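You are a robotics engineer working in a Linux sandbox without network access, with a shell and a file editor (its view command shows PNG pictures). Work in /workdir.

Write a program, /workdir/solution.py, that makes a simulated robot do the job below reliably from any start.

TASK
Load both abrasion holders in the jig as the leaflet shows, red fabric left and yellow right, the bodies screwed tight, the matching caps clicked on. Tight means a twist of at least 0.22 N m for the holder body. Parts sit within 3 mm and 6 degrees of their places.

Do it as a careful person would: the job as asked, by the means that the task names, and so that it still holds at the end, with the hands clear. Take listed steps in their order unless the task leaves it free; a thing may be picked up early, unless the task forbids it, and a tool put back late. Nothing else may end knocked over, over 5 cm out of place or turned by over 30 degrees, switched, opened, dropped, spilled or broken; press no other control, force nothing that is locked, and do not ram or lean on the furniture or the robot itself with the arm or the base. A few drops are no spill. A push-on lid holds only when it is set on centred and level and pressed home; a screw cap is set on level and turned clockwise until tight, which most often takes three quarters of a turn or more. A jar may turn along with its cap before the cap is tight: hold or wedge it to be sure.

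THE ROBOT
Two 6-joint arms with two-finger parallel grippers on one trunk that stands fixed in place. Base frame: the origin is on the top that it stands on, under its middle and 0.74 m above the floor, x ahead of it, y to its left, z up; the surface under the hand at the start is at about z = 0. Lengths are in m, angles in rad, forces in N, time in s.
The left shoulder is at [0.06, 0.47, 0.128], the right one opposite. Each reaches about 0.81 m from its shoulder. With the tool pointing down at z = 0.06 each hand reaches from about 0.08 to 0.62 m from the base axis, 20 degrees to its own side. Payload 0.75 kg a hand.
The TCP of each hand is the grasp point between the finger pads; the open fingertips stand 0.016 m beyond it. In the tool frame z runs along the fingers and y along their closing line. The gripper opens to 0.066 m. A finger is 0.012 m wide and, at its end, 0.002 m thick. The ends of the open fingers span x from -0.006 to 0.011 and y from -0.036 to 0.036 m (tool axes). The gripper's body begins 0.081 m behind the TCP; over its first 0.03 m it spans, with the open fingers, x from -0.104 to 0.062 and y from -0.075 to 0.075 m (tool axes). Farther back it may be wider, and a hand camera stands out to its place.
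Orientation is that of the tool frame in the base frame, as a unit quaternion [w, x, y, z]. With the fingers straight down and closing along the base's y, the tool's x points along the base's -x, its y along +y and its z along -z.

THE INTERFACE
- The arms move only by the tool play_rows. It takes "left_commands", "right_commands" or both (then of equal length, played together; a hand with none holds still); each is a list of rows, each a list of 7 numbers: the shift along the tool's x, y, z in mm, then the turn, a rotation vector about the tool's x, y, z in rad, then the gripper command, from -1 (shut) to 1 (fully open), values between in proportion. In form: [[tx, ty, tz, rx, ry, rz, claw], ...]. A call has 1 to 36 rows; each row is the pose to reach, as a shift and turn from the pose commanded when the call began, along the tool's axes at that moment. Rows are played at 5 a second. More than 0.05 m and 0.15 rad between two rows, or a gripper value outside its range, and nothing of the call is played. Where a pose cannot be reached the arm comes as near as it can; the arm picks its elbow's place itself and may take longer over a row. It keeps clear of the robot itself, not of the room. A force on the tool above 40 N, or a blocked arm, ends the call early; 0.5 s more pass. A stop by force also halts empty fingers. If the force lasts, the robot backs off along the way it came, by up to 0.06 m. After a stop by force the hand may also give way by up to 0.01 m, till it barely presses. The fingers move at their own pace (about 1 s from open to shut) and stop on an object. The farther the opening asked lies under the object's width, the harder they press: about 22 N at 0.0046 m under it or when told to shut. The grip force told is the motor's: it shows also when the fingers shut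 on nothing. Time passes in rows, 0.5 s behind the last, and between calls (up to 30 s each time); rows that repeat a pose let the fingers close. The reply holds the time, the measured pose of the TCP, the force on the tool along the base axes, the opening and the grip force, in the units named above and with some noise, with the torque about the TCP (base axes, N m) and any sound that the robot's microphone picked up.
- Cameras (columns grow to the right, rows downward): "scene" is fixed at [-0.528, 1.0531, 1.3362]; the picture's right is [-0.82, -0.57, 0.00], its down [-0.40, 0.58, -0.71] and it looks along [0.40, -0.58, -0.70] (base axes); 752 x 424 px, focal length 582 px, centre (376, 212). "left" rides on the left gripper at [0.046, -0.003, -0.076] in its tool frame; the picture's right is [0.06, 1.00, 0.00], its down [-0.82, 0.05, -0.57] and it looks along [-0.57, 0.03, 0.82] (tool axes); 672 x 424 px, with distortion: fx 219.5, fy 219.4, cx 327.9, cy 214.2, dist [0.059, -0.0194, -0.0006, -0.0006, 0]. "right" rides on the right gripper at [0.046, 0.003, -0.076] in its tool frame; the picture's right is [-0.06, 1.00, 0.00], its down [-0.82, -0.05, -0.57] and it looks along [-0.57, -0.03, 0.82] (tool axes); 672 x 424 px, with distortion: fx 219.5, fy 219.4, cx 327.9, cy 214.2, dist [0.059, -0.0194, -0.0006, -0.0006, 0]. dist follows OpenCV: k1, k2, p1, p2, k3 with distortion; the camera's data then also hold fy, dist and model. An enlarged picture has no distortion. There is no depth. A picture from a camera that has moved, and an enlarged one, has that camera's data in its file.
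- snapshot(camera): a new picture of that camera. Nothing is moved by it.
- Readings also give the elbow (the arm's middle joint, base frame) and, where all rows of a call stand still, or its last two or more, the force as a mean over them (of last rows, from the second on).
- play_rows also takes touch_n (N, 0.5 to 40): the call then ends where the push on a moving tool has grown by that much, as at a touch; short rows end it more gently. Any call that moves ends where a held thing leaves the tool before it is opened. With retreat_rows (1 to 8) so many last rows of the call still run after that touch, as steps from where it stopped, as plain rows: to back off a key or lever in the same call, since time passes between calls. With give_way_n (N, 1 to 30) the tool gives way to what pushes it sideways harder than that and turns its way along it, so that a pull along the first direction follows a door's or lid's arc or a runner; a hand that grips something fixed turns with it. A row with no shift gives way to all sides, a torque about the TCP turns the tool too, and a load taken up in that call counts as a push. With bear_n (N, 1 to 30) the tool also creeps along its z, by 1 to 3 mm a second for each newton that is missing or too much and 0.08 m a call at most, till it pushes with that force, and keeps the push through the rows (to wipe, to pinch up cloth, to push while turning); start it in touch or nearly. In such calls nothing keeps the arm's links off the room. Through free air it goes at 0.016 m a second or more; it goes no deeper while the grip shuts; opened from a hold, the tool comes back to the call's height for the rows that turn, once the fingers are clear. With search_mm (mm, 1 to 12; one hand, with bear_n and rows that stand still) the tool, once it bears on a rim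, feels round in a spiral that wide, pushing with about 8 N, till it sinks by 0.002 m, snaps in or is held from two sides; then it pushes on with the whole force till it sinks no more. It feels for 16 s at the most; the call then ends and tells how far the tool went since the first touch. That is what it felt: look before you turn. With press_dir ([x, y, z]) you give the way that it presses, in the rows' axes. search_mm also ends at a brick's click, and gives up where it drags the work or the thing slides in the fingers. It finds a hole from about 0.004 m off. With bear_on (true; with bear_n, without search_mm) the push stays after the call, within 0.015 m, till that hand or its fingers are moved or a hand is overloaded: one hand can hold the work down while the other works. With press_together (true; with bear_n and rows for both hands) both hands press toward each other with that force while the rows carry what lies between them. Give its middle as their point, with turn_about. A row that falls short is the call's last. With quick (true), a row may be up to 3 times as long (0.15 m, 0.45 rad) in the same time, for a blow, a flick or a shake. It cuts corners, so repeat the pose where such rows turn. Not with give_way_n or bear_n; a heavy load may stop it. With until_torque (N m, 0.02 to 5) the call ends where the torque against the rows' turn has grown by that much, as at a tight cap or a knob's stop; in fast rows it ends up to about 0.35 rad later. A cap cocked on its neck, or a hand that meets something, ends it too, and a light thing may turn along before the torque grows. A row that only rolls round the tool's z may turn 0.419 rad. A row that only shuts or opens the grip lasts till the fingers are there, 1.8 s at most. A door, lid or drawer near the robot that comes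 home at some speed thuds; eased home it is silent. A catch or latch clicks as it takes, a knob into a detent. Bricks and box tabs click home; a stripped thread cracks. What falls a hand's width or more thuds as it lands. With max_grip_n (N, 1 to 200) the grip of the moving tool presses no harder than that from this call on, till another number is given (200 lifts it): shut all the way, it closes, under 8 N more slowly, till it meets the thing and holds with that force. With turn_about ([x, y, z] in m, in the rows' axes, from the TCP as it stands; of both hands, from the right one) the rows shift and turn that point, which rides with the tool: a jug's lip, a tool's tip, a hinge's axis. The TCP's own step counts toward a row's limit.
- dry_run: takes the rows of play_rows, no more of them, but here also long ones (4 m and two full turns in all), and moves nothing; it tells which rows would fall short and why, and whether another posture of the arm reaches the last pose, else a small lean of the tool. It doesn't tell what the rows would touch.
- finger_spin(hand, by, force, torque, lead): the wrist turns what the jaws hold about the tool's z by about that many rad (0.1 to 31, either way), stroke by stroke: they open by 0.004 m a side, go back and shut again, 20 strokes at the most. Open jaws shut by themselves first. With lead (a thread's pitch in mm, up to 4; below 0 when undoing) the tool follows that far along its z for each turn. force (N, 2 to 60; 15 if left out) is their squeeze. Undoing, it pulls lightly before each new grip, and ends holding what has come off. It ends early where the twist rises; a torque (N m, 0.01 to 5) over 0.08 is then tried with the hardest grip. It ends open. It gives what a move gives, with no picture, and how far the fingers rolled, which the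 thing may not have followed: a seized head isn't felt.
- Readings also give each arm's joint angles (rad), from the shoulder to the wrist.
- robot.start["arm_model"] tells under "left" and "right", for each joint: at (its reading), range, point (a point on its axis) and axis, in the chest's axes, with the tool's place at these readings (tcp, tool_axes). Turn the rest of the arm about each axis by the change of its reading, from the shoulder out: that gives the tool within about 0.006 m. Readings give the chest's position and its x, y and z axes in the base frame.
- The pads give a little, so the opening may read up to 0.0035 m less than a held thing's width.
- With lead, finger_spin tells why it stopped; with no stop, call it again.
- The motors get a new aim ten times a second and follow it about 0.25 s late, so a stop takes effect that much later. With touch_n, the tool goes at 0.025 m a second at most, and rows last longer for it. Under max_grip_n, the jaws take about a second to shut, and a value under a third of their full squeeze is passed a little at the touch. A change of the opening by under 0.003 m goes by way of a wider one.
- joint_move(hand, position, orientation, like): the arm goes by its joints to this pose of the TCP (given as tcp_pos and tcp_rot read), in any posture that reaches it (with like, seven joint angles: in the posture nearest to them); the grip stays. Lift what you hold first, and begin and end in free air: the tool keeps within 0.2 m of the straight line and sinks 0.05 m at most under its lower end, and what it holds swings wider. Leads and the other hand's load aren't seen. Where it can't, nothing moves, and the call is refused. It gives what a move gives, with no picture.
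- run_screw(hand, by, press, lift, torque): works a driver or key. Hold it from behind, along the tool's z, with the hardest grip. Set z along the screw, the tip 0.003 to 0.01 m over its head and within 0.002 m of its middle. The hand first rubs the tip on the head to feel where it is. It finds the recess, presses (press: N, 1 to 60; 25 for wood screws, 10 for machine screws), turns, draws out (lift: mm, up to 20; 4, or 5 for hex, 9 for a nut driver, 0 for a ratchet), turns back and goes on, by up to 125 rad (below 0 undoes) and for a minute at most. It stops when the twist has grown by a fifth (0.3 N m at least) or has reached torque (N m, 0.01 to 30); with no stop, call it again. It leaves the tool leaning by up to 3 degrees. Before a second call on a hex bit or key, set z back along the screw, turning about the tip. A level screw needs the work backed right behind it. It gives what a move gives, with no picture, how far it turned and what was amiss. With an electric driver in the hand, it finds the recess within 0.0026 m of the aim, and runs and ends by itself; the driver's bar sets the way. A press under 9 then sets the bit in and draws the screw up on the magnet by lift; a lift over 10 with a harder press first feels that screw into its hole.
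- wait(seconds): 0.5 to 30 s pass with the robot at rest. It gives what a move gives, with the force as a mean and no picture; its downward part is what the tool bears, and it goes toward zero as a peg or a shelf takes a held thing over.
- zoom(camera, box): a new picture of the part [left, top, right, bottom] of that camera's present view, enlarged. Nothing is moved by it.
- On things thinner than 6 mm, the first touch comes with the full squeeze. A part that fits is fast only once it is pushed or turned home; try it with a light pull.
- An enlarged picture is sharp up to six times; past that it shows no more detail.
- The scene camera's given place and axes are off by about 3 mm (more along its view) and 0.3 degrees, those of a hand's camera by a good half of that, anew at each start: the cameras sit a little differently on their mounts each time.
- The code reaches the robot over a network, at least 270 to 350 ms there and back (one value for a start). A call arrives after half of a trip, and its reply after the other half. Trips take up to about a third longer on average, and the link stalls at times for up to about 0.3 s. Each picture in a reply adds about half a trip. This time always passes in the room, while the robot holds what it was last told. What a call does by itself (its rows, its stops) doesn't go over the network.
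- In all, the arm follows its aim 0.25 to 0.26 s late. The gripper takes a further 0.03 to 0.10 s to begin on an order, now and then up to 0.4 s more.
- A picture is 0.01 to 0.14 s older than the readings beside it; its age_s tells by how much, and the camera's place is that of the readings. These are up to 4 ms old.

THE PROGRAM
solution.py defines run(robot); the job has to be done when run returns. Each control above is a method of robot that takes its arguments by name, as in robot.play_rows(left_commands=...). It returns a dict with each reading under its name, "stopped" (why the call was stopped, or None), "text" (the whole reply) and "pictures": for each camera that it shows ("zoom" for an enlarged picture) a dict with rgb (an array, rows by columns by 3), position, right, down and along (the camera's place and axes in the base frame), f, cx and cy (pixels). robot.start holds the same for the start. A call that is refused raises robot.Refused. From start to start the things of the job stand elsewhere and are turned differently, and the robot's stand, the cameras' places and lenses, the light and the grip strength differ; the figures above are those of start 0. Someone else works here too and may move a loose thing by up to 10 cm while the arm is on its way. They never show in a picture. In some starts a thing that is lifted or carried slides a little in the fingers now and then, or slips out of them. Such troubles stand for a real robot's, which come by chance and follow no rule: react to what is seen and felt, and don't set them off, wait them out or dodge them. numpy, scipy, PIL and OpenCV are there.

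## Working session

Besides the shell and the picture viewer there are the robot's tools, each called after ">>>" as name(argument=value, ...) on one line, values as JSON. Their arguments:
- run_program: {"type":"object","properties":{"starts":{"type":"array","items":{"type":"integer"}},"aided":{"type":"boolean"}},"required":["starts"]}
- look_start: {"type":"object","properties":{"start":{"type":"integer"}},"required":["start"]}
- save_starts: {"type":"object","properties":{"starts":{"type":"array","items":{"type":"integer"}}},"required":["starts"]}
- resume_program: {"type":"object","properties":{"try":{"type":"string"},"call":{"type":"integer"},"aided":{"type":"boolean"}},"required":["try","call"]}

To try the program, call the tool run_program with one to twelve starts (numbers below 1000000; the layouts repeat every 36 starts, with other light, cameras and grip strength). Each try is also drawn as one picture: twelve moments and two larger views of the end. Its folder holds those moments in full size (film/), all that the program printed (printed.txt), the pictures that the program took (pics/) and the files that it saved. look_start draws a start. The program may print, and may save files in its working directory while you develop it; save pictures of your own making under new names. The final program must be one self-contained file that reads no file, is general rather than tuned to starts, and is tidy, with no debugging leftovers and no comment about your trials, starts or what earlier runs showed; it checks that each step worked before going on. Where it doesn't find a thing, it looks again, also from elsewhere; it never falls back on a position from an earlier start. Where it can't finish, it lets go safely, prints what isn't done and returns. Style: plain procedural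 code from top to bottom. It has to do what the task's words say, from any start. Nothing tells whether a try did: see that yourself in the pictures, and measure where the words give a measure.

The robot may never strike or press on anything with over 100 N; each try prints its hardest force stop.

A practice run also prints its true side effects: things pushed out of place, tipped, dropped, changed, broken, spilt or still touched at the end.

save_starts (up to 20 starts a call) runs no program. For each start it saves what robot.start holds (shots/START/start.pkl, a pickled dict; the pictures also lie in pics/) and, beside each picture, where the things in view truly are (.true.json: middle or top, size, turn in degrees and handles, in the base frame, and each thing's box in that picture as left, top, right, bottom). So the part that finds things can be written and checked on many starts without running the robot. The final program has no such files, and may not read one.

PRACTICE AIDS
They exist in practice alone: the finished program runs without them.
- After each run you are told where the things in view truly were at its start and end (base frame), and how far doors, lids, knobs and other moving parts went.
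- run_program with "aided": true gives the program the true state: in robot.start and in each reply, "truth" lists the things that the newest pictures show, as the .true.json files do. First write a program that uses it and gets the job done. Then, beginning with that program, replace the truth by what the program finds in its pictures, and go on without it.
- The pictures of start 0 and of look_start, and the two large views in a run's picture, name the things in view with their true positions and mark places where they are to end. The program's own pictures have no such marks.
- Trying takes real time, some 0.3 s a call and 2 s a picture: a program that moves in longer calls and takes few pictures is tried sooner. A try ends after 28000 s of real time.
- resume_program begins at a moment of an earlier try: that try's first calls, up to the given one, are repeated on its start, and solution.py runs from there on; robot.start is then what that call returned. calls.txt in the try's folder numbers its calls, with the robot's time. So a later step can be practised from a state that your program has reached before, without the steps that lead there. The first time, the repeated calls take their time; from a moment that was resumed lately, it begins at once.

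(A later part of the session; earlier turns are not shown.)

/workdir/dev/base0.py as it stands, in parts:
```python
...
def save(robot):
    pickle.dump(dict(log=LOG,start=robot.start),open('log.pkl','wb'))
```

View /workdir/runs/043_start315/film.png

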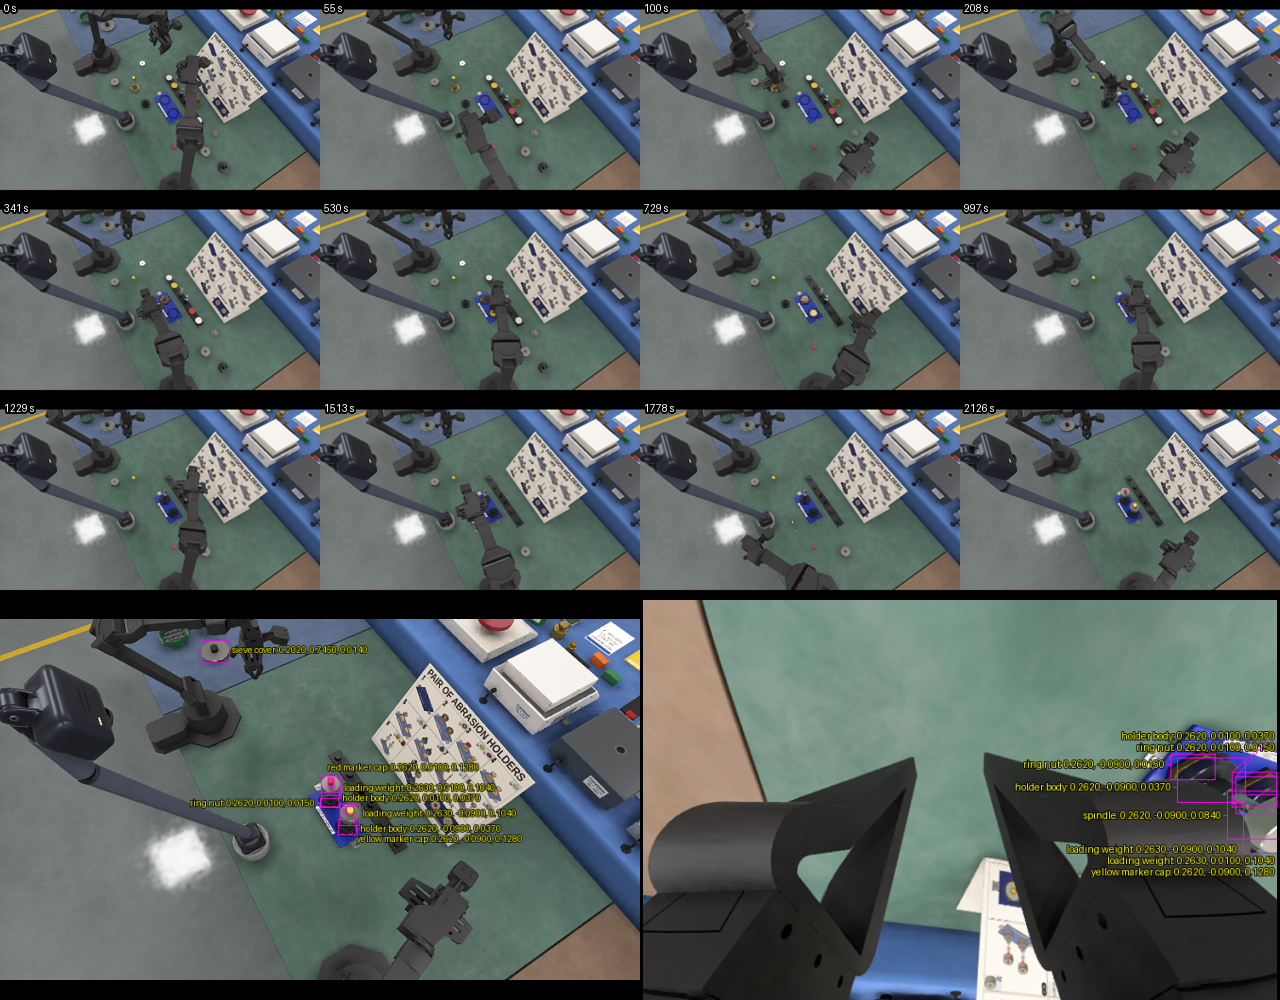

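```bash
cd /workdir; cmp solution.py dev/final_042.py && echo same
```

```text
same
```

>>> run_program(starts=[320,321,322,323,326,327,330,331])

```text
start 320: the program ran to its end; ended at 1343 s after 624 calls; force stops 0; side effects: none; picture: runs/044_start320/film.png
truly, at the start (base frame, m): ring nut middle [0.023, 0.334, 0.007], turned -84.0 degrees; red fabric disc middle [0.315, -0.076, 0.02], turned 87.0 degrees; foam disc middle [0.312, 0.175, 0.021], turned 90.0 degrees; steel insert middle [0.198, 0.465, 0.009], turned -151.0 degrees; spindle middle [0.312, 0.036, 0.051], turned 90.0 degrees; loading weight middle [0.216, 0.306, 0.012], turned -147.0 degrees; ring nut middle [0.217, -0.189, 0.007], turned 11.0 degrees; yellow fabric disc middle [0.311, 0.115, 0.02], turned 88.0 degrees; foam disc middle [0.311, -0.153, 0.021], turned 93.0 degrees; steel insert middle [0.419, -0.243, 0.009], turned 46.0 degrees; spindle middle [0.312, -0.016, 0.051], turned 90.0 degrees; loading weight middle [0.134, -0.175, 0.012], turned -169.0 degrees; holder body middle [0.328, 0.307, 0.021], turned -130.0 degrees; red marker cap middle [0.235, -0.344, 0.008], turned 100.0 degrees; holder body middle [0.094, -0.354, 0.021], turned 93.0 degrees; yellow marker cap middle [0.19, 0.225, 0.008], turned -145.0 degrees
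truly, at the end (base frame, m): ring nut middle [0.212, 0.06, 0.015], turned -32.0 degrees; loading weight middle [0.212, 0.06, 0.104], turned -147.0 degrees; ring nut middle [0.212, -0.04, 0.015], turned -32.0 degrees; spindle middle [0.212, -0.04, 0.084], turned 81.0 degrees; loading weight middle [0.213, -0.04, 0.104], turned 161.0 degrees; holder body middle [0.212, 0.06, 0.037], turned -167.0 degrees; red marker cap middle [0.212, 0.06, 0.128], turned -20.0 degrees; holder body middle [0.212, -0.04, 0.037], turned 23.0 degrees; yellow marker cap middle [0.212, -0.04, 0.128], turned -56.0 degrees; sieve cover middle [0.152, 0.795, 0.014], turned -90.0 degrees
Trying again: the yellow cap has been moved

start 321: the program ran to its end; ended at 1218 s after 547 calls; force stops 0; side effects: none; picture: runs/044_start321/film.png
truly, at the start (base frame, m): ring nut middle [0.178, 0.135, 0.007], turned -26.0 degrees; red fabric disc middle [0.362, -0.135, 0.02], turned 90.0 degrees; foam disc middle [0.361, 0.116, 0.021], turned 87.0 degrees; steel insert middle [0.378, 0.256, 0.009], turned -77.0 degrees; spindle middle [0.362, -0.014, 0.051], turned 90.0 degrees; loading weight middle [0.279, 0.263, 0.012], turned 54.0 degrees; ring nut middle [0.104, -0.145, 0.007], turned -37.0 degrees; yellow fabric disc middle [0.365, 0.037, 0.016], turned 91.0 degrees; foam disc middle [0.362, -0.194, 0.021], turned 88.0 degrees; steel insert middle [0.196, -0.284, 0.009], turned 64.0 degrees; spindle middle [0.362, -0.066, 0.051], turned 90.0 degrees; loading weight middle [0.083, -0.248, 0.012], turned 152.0 degrees; holder body middle [0.063, 0.093, 0.021], turned -171.0 degrees; red marker cap middle [0.369, -0.262, 0.008], turned 169.0 degrees; holder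 body middle [0.467, -0.254, 0.021], turned 57.0 degrees; yellow marker cap middle [0.246, 0.103, 0.008], turned 159.0 degrees
truly, at the end (base frame, m): ring nut middle [0.262, 0.01, 0.015], turned -31.0 degrees; loading weight middle [0.262, 0.01, 0.104], turned 44.0 degrees; ring nut middle [0.262, -0.09, 0.015], turned -32.0 degrees; spindle middle [0.262, -0.09, 0.084], turned 88.0 degrees; loading weight middle [0.263, -0.09, 0.104], turned 123.0 degrees; holder body middle [0.262, 0.01, 0.037], turned 94.0 degrees; red marker cap middle [0.262, 0.01, 0.128], turned 50.0 degrees; holder body middle [0.262, -0.09, 0.037], turned -151.0 degrees; yellow marker cap middle [0.262, -0.09, 0.128], turned -141.0 degrees; sieve cover middle [0.202, 0.745, 0.014], turned -90.0 degrees

start 322: the program ran to its end; ended at 1414 s after 636 calls; force stops 0; side effects: none; picture: runs/044_start322/film.png
truly, at the start (base frame, m): ring nut middle [0.358, 0.171, 0.007], turned 40.0 degrees; red fabric disc middle [0.362, -0.185, 0.02], turned 90.0 degrees; foam disc middle [0.362, 0.075, 0.021], turned 90.0 degrees; steel insert middle [0.123, 0.303, 0.009], turned 175.0 degrees; spindle middle [0.362, -0.064, 0.051], turned 90.0 degrees; loading weight middle [0.26, 0.215, 0.012], turned -150.0 degrees; ring nut middle [0.326, -0.476, 0.007], turned -50.0 degrees; yellow fabric disc middle [0.362, 0.014, 0.02], turned 84.0 degrees; foam disc middle [0.362, -0.255, 0.021], turned 90.0 degrees; steel insert middle [0.091, -0.231, 0.009], turned 52.0 degrees; spindle middle [0.362, -0.116, 0.051], turned 90.0 degrees; loading weight middle [0.252, -0.339, 0.012], turned -99.0 degrees; holder body middle [0.112, 0.195, 0.021], turned 135.0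 degrees; red marker cap middle [0.282, -0.261, 0.008], turned 98.0 degrees; holder body middle [0.46, -0.394, 0.021], turned 5.0 degrees; yellow marker cap middle [0.201, 0.138, 0.008], turned -26.0 degrees
truly, at the end (base frame, m): ring nut middle [0.262, -0.04, 0.015], turned -32.0 degrees; spindle middle [0.262, -0.04, 0.084], turned -11.0 degrees; loading weight middle [0.263, -0.04, 0.104], turned 49.0 degrees; ring nut middle [0.262, -0.14, 0.015], turned -32.0 degrees; spindle middle [0.262, -0.14, 0.084], turned 88.0 degrees; loading weight middle [0.262, -0.14, 0.104], turned -79.0 degrees; holder body middle [0.262, -0.04, 0.037], turned 148.0 degrees; red marker cap middle [0.262, -0.04, 0.128], turned 18.0 degrees; holder body middle [0.262, -0.14, 0.037], turned 47.0 degrees; yellow marker cap middle [0.262, -0.14, 0.128], turned -86.0 degrees; sieve cover middle [0.202, 0.695, 0.014], turned -90.0 degrees; receiver pan middle [0.242, 0.835, 0.016], turned -90.0 degrees
Trying again: the insert is not where it was

start 323: the program ran to its end; ended at 1319 s after 598 calls; force stops 0; side effects: none; picture: runs/044_start323/film.png
truly, at the start (base frame, m): ring nut middle [0.323, 0.397, 0.007], turned 30.0 degrees; red fabric disc middle [0.36, -0.14, 0.02], turned 88.0 degrees; foam disc middle [0.362, 0.125, 0.021], turned 90.0 degrees; steel insert middle [0.213, 0.289, 0.009], turned 141.0 degrees; spindle middle [0.362, -0.014, 0.051], turned 90.0 degrees; loading weight middle [0.371, 0.253, 0.012], turned 136.0 degrees; ring nut middle [0.26, -0.202, 0.007], turned -34.0 degrees; yellow fabric disc middle [0.366, 0.06, 0.02], turned 89.0 degrees; foam disc middle [0.363, -0.198, 0.021], turned 94.0 degrees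; steel insert middle [0.164, -0.056, 0.009], turned -32.0 degrees; spindle middle [0.362, -0.066, 0.051], turned 90.0 degrees; loading weight middle [0.02, -0.322, 0.012], turned -101.0 degrees; holder body middle [0.161, 0.126, 0.021], turned -99.0 degrees; red marker cap middle [0.433, -0.13, 0.008], turned 58.0 degrees; holder body middle [0.04, -0.134, 0.021], turned -53.0 degrees; yellow marker cap middle [0.208, 0.186, 0.008], turned 36.0 degrees
truly, at the end (base frame, m): ring nut middle [0.262, 0.01, 0.015], turned 28.0 degrees; loading weight middle [0.262, 0.01, 0.104], turned 115.0 degrees; ring nut middle [0.262, -0.09, 0.015], turned 28.0 degrees; spindle middle [0.262, -0.09, 0.084], turned 89.0 degrees; loading weight middle [0.262, -0.09, 0.104], turned -161.0 degrees; holder body middle [0.262, 0.01, 0.037], turned -97.0 degrees; red marker cap middle [0.262, 0.01, 0.128], turned -162.0 degrees; holder body middle [0.262, -0.09, 0.037], turned -75.0 degrees; yellow marker cap middle [0.262, -0.09, 0.128], turned -113.0 degrees; sieve cover middle [0.202, 0.745, 0.014], turned -90.0 degrees

start 326: the program ran to its end; ended at 1356 s after 597 calls; force stops 0; side effects: none; picture: runs/044_start326/film.png
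truly, at the start (base frame, m): ring nut middle [0.351, 0.218, 0.007], turned 81.0 degrees; red fabric disc middle [0.361, -0.188, 0.02], turned 87.0 degrees; foam disc middle [0.362, 0.075, 0.021], turned 90.0 degrees; steel insert middle [0.147, 0.013, 0.009], turned -174.0 degrees; spindle middle [0.362, -0.064, 0.051], turned 90.0 degrees; loading weight middle [0.301, 0.33, 0.012], turned -18.0 degrees; ring nut middle [0.244, -0.564, 0.007], turned -153.0 degrees; yellow fabric disc middle [0.363, 0.015, 0.02], turned 89.0 degrees; foam disc middle [0.362, -0.255, 0.021], turned 90.0 degrees; steel insert middle [0.272, -0.43, 0.009], turned 101.0 degrees; spindle middle [0.362, -0.116, 0.051], turned 90.0 degrees; loading weight middle [0.492, -0.366, 0.012], turned -118.0 degrees; holder body middle [0.206, 0.187, 0.021], turned 140.0 degrees; red marker cap middle [0.226, -0.232, 0.008], turned -154.0 degrees; holder body middle [0.366, -0.535, 0.021], turned -164.0 degrees; yellow marker cap middle [0.106, 0.128, 0.008], turned 86.0 degrees
truly, at the end (base frame, m): ring nut middle [0.262, -0.04, 0.015], turned 28.0 degrees; spindle middle [0.262, -0.04, 0.084], turned -12.0 degrees; loading weight middle [0.263, -0.04, 0.104], turned 163.0 degrees; ring nut middle [0.262, -0.14, 0.015], turned -92.0 degrees; spindle middle [0.262, -0.14, 0.084], turned 88.0 degrees; loading weight middle [0.263, -0.14, 0.104], turned -57.0 degrees; holder body middle [0.262, -0.04, 0.037], turned 130.0 degrees; red marker cap middle [0.262, -0.04, 0.128], turned -105.0 degrees; holder body middle [0.262, -0.14, 0.037], turned -123.0 degrees; yellow marker cap middle [0.262, -0.14, 0.128], turned 22.0 degrees
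Trying again: the right arm was stopped (stopped in row 12 (right hand): the held thing left the tool; the commanded pose is now the measured one)

start 327: the program ran to its end; ended at 2655 s after 1039 calls; force stops 0; side effects: none; picture: runs/044_start327/film.png
truly, at the start (base frame, m): ring nut middle [0.189, 0.137, 0.007], turned -108.0 degrees; red fabric disc middle [0.364, -0.112, 0.014], turned 91.0 degrees; foam disc middle [0.362, 0.125, 0.021], turned 90.0 degrees; steel insert middle [0.306, 0.3, 0.009], turned 20.0 degrees; spindle middle [0.362, -0.014, 0.051], turned 90.0 degrees; loading weight middle [0.148, -0.063, 0.012], turned -12.0 degrees; ring nut middle [0.05, -0.114, 0.007], turned 60.0 degrees; yellow fabric disc middle [0.362, 0.055, 0.02], turned 90.0 degrees; foam disc middle [0.363, -0.206, 0.021], turned 90.0 degrees; steel insert middle [0.299, -0.266, 0.009], turned -154.0 degrees; spindle middle [0.362, -0.066, 0.051], turned 90.0 degrees; loading weight middle [0.414, -0.325, 0.012], turned 107.0 degrees; holder body middle [0.11, 0.239, 0.021], turned -146.0 degrees; red marker cap middle [0.141, -0.322, 0.008], turned -161.0 degrees; holder body middle [0.29, -0.468, 0.021], turned 160.0 degrees; yellow marker cap middle [0.272, 0.242, 0.008], turned 141.0 degrees
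truly, at the end (base frame, m): ring nut middle [0.262, 0.01, 0.015], turned -150.0 degrees; loading weight middle [0.263, 0.01, 0.104], turned -142.0 degrees; ring nut middle [0.262, -0.09, 0.015], turned 150.0 degrees; spindle middle [0.262, -0.09, 0.084], turned 164.0 degrees; loading weight middle [0.262, -0.09, 0.104], turned 135.0 degrees; holder body middle [0.262, 0.01, 0.037], turned -131.0 degrees; red marker cap middle [0.262, 0.01, 0.128], turned 89.0 degrees; holder body middle [0.262, -0.09, 0.037], turned -165.0 degrees; yellow marker cap middle [0.262, -0.09, 0.128], turned -72.0 degrees
Trying again: the spindle does not sit in the fingers as it should
Trying again: the spindle is not where it was
Trying again: the spindle does not sit as it should
Trying again: the spindle is not where it was
Trying again: the spindle is not where it was
Trying again: no spindle was found
Trying again: no spindle was found
Trying again: the right arm was stopped (stopped in row 8 (right hand): the held thing left the tool; the commanded pose is now the measured one)

start 330: the program ran to its end; ended at 1314 s after 577 calls; force stops 0; side effects: none; picture: runs/044_start330/film.png
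truly, at the start (base frame, m): ring nut middle [0.262, 0.443, 0.007], turned -147.0 degrees; red fabric disc middle [0.362, -0.017, 0.016], turned 89.0 degrees; foam disc middle [0.362, 0.225, 0.021], turned 90.0 degrees; steel insert middle [0.097, 0.279, 0.009], turned 32.0 degrees; spindle middle [0.362, 0.086, 0.051], turned 90.0 degrees; loading weight middle [0.206, 0.314, 0.012], turned 176.0 degrees; ring nut middle [0.118, 0.036, 0.007], turned -147.0 degrees; yellow fabric disc middle [0.362, 0.155, 0.02], turned 90.0 degrees; foam disc middle [0.359, -0.081, 0.015], turned 84.0 degrees; steel insert middle [0.252, -0.165, 0.009], turned 56.0 degrees; spindle middle [0.362, 0.034, 0.051], turned 90.0 degrees; loading weight middle [0.395, -0.192, 0.012], turned 114.0 degrees; holder body middle [0.297, 0.302, 0.021], turned -18.0 degrees; red marker cap middle [0.224, -0.081, 0.008], turned 89.0 degrees; holder body middle [0.271, -0.347, 0.021], turned 166.0 degrees; yellow marker cap middle [0.125, 0.224, 0.008], turned -169.0 degrees
truly, at the end (base frame, m): ring nut middle [0.262, 0.11, 0.015], turned 148.0 degrees; loading weight middle [0.262, 0.109, 0.104], turned 176.0 degrees; ring nut middle [0.262, 0.01, 0.015], turned -152.0 degrees; spindle middle [0.262, 0.01, 0.084], turned -166.0 degrees; loading weight middle [0.262, 0.01, 0.104], turned 64.0 degrees; holder body middle [0.262, 0.11, 0.037], turned -56.0 degrees; red marker cap middle [0.262, 0.11, 0.128], turned 159.0 degrees; holder body middle [0.262, 0.01, 0.037], turned 167.0 degrees; yellow marker cap middle [0.262, 0.01, 0.128], turned -49.0 degrees

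start 331: the program ran to its end; ended at 1802 s after 853 calls; force stops 0; side effects: none; picture: runs/044_start331/film.png
truly, at the start (base frame, m): ring nut middle [0.405, 0.296, 0.007], turned 163.0 degrees; red fabric disc middle [0.313, -0.064, 0.015], turned 94.0 degrees; foam disc middle [0.308, 0.173, 0.021], turned 92.0 degrees; steel insert middle [0.183, 0.25, 0.009], turned 5.0 degrees; spindle middle [0.312, 0.036, 0.051], turned 90.0 degrees; loading weight middle [0.218, 0.186, 0.012], turned -94.0 degrees; ring nut middle [0.104, 0.003, 0.007], turned -125.0 degrees; yellow fabric disc middle [0.312, 0.097, 0.02], turned 90.0 degrees; foam disc middle [0.314, -0.137, 0.017], turned 98.0 degrees; steel insert middle [0.2, -0.228, 0.009], turned -52.0 degrees; spindle middle [0.312, -0.016, 0.051], turned 90.0 degrees; loading weight middle [0.079, -0.296, 0.012], turned -104.0 degrees; holder body middle [0.047, 0.295, 0.021], turned 22.0 degrees; red marker cap middle [0.353, -0.395, 0.008], turned -44.0 degrees; holder body middle [0.348, -0.286, 0.021], turned -115.0 degrees; yellow marker cap middle [0.26, 0.296, 0.008], turned -141.0 degrees
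truly, at the end (base frame, m): ring nut middle [0.212, 0.06, 0.015], turned -30.0 degrees; red fabric disc middle [0.209, 0.059, 0.018], turned -8.0 degrees; foam disc middle [0.308, 0.173, 0.021], turned 92.0 degrees; steel insert middle [0.183, 0.25, 0.009], turned 5.0 degrees; spindle middle [0.312, 0.036, 0.051], turned 90.0 degrees; loading weight middle [0.134, 0.209, 0.012], turned -97.0 degrees; ring nut middle [0.212, -0.04, 0.015], turned -90.0 degrees; yellow fabric disc middle [0.312, 0.097, 0.02], turned 90.0 degrees; foam disc middle [0.314, -0.137, 0.017], turned 98.0 degrees; steel insert middle [0.2, -0.228, 0.009], turned -52.0 degrees; spindle middle [0.312, -0.016, 0.051], turned 90.0 degrees; loading weight middle [0.079, -0.296, 0.012], turned -104.0 degrees; holder body middle [0.047, 0.295, 0.021], turned 22.0 degrees; red marker cap middle [0.353, -0.395, 0.008], turned -44.0 degrees; holder body middle [0.348, -0.286, 0.021], turned -115.0 degrees; yellow marker cap middle [0.26, 0.296, 0.008], turned -141.0 degrees
Trying again: the right arm was stopped (stopped in row 12 (right hand): the held thing left the tool; the commanded pose is now the measured one)
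Trying again: the red fabric does not sit as it should
Trying again: the red fabric does not sit as it should
Trying again: the red fabric does not sit as it should
Trying again: the red fabric does not sit as it should
Trying again: the red fabric does not sit as it should
Trying again: the red fabric does not sit as it should
Trying again: the red fabric does not sit as it should
Stopped: the red fabric does not sit as it should
Not done in the red holder: red fabric, foam, insert, body, spindle, weight, red cap
Not done in the yellow holder: yellow fabric, foam, insert, body, spindle, weight, yellow cap
```

```bash
cd /workdir; cmp solution.py dev/final_042.py && echo same; cd runs/044_start331; python - <<'E'
from PIL import Image
import glob
fs=sorted(glob.glob('pics/*_zoom.png'),key=lambda f:int(f.split('/')[1].split('_')[0]))
print(len(fs))
fs=[fs[int(i*(len(fs)-1)/11)] for i in range(12)]
W=Image.new('RGB',(448*4,283*3))
for i,f in enumerate(fs):
    im=Image.open(f).convert('RGB'); im.thumbnail((448,283)); W.paste(im,((i%4)*448,(i//4)*283))
W.save('/tmp/v331.png'); print(fs)
E
```

```text
same
36
['pics/072_zoom.png', 'pics/084_zoom.png', 'pics/122_zoom.png', 'pics/139_zoom.png', 'pics/173_zoom.png', 'pics/277_zoom.png', 'pics/374_zoom.png', 'pics/468_zoom.png', 'pics/560_zoom.png', 'pics/652_zoom.png', 'pics/744_zoom.png', 'pics/838_zoom.png']
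```

View /tmp/v331.png

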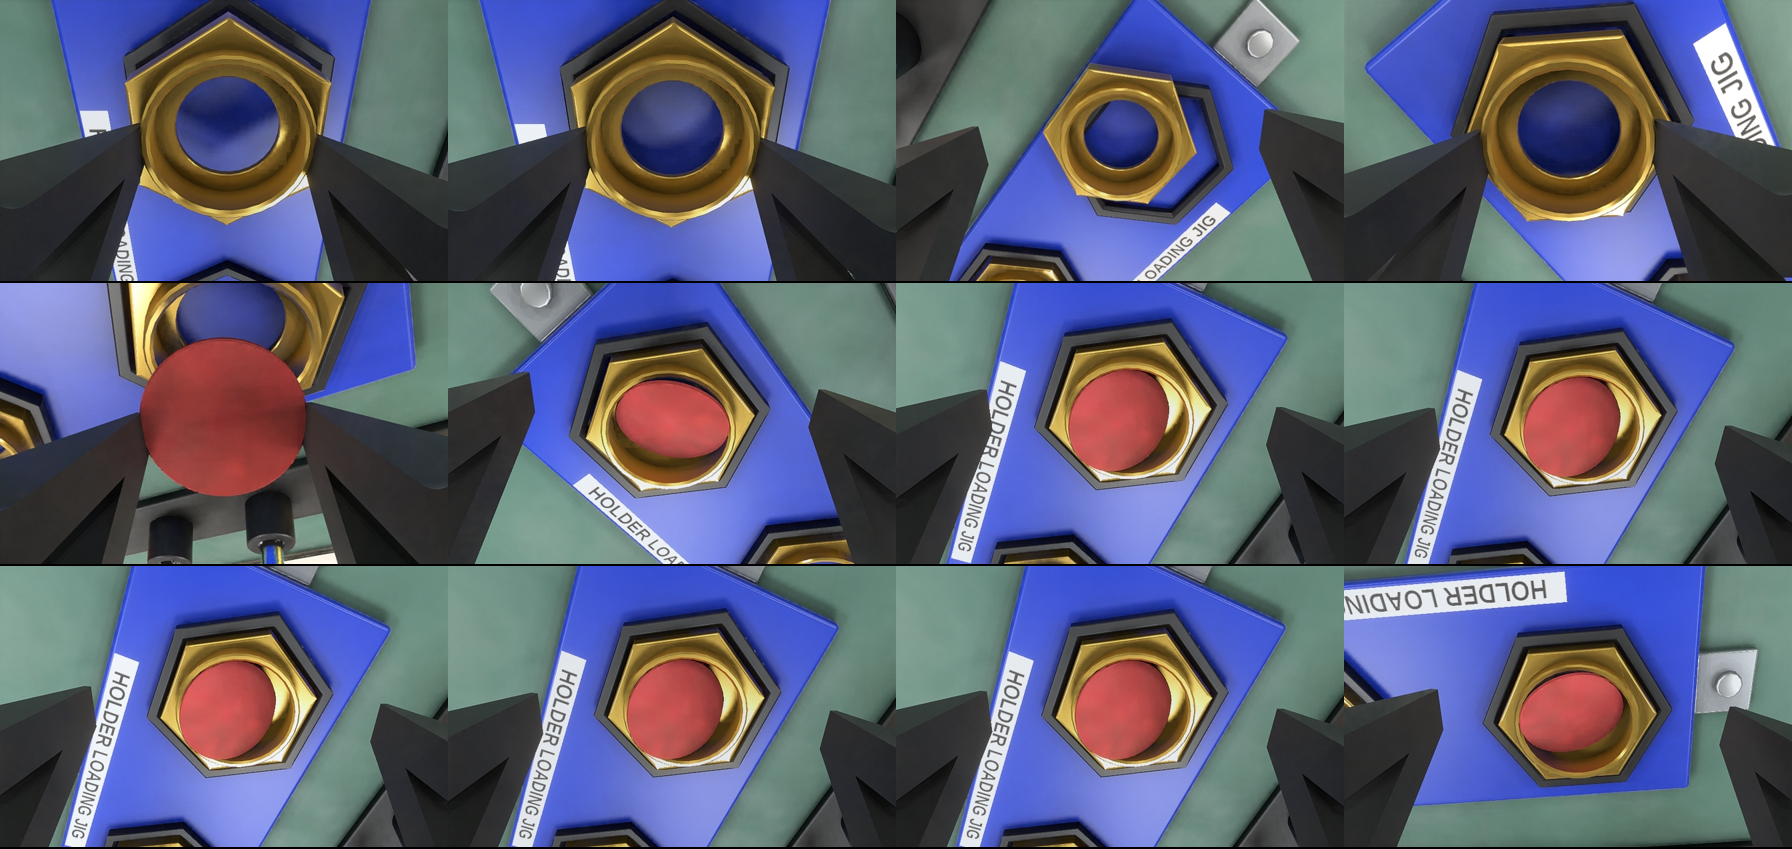

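View /workdir/runs/044_start327/film.png

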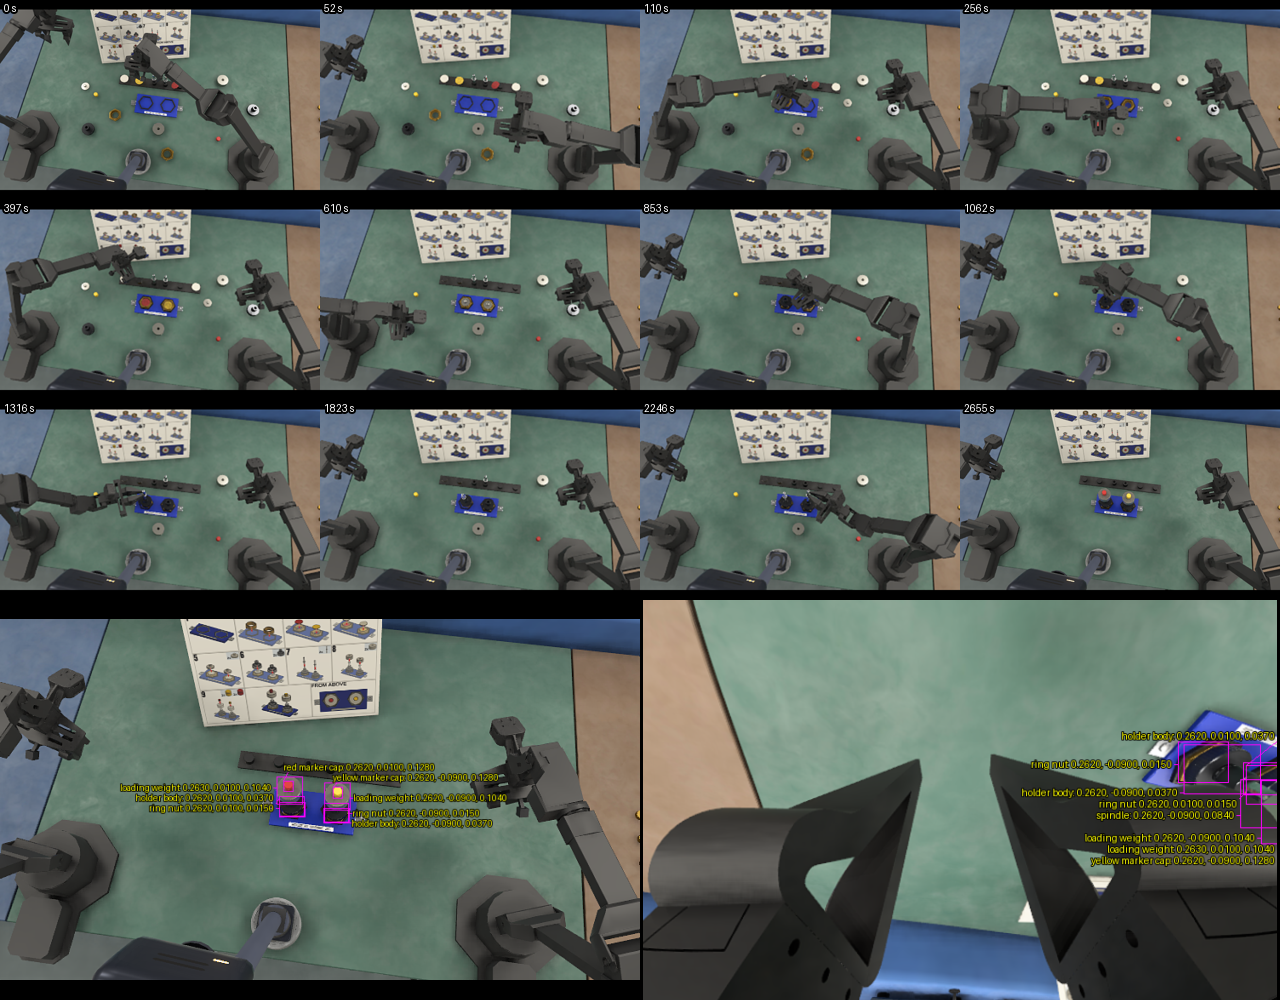

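```bash
cd /workdir; cmp solution.py dev/final_042.py && echo identical; python3 -m py_compile solution.py && echo compiles; wc -l solution.py; echo '--- file access / truth use:'; grep -nE 'open\(|pickle|np\.load|imread|imwrite|\.save\(|truth|json' solution.py; echo '--- imports:'; grep -nE '^(import|from) ' solution.py; echo '--- mentions of trials:'; grep -niE 'start [0-9]|trial|earlier run|debug|TODO' solution.py
```

```text
identical
compiles
2537 solution.py
--- file access / truth use:
--- imports:
7:from types import SimpleNamespace
9:import cv2
10:import numpy as np
11:from scipy.spatial.transform import Rotation
--- mentions of trials:
```

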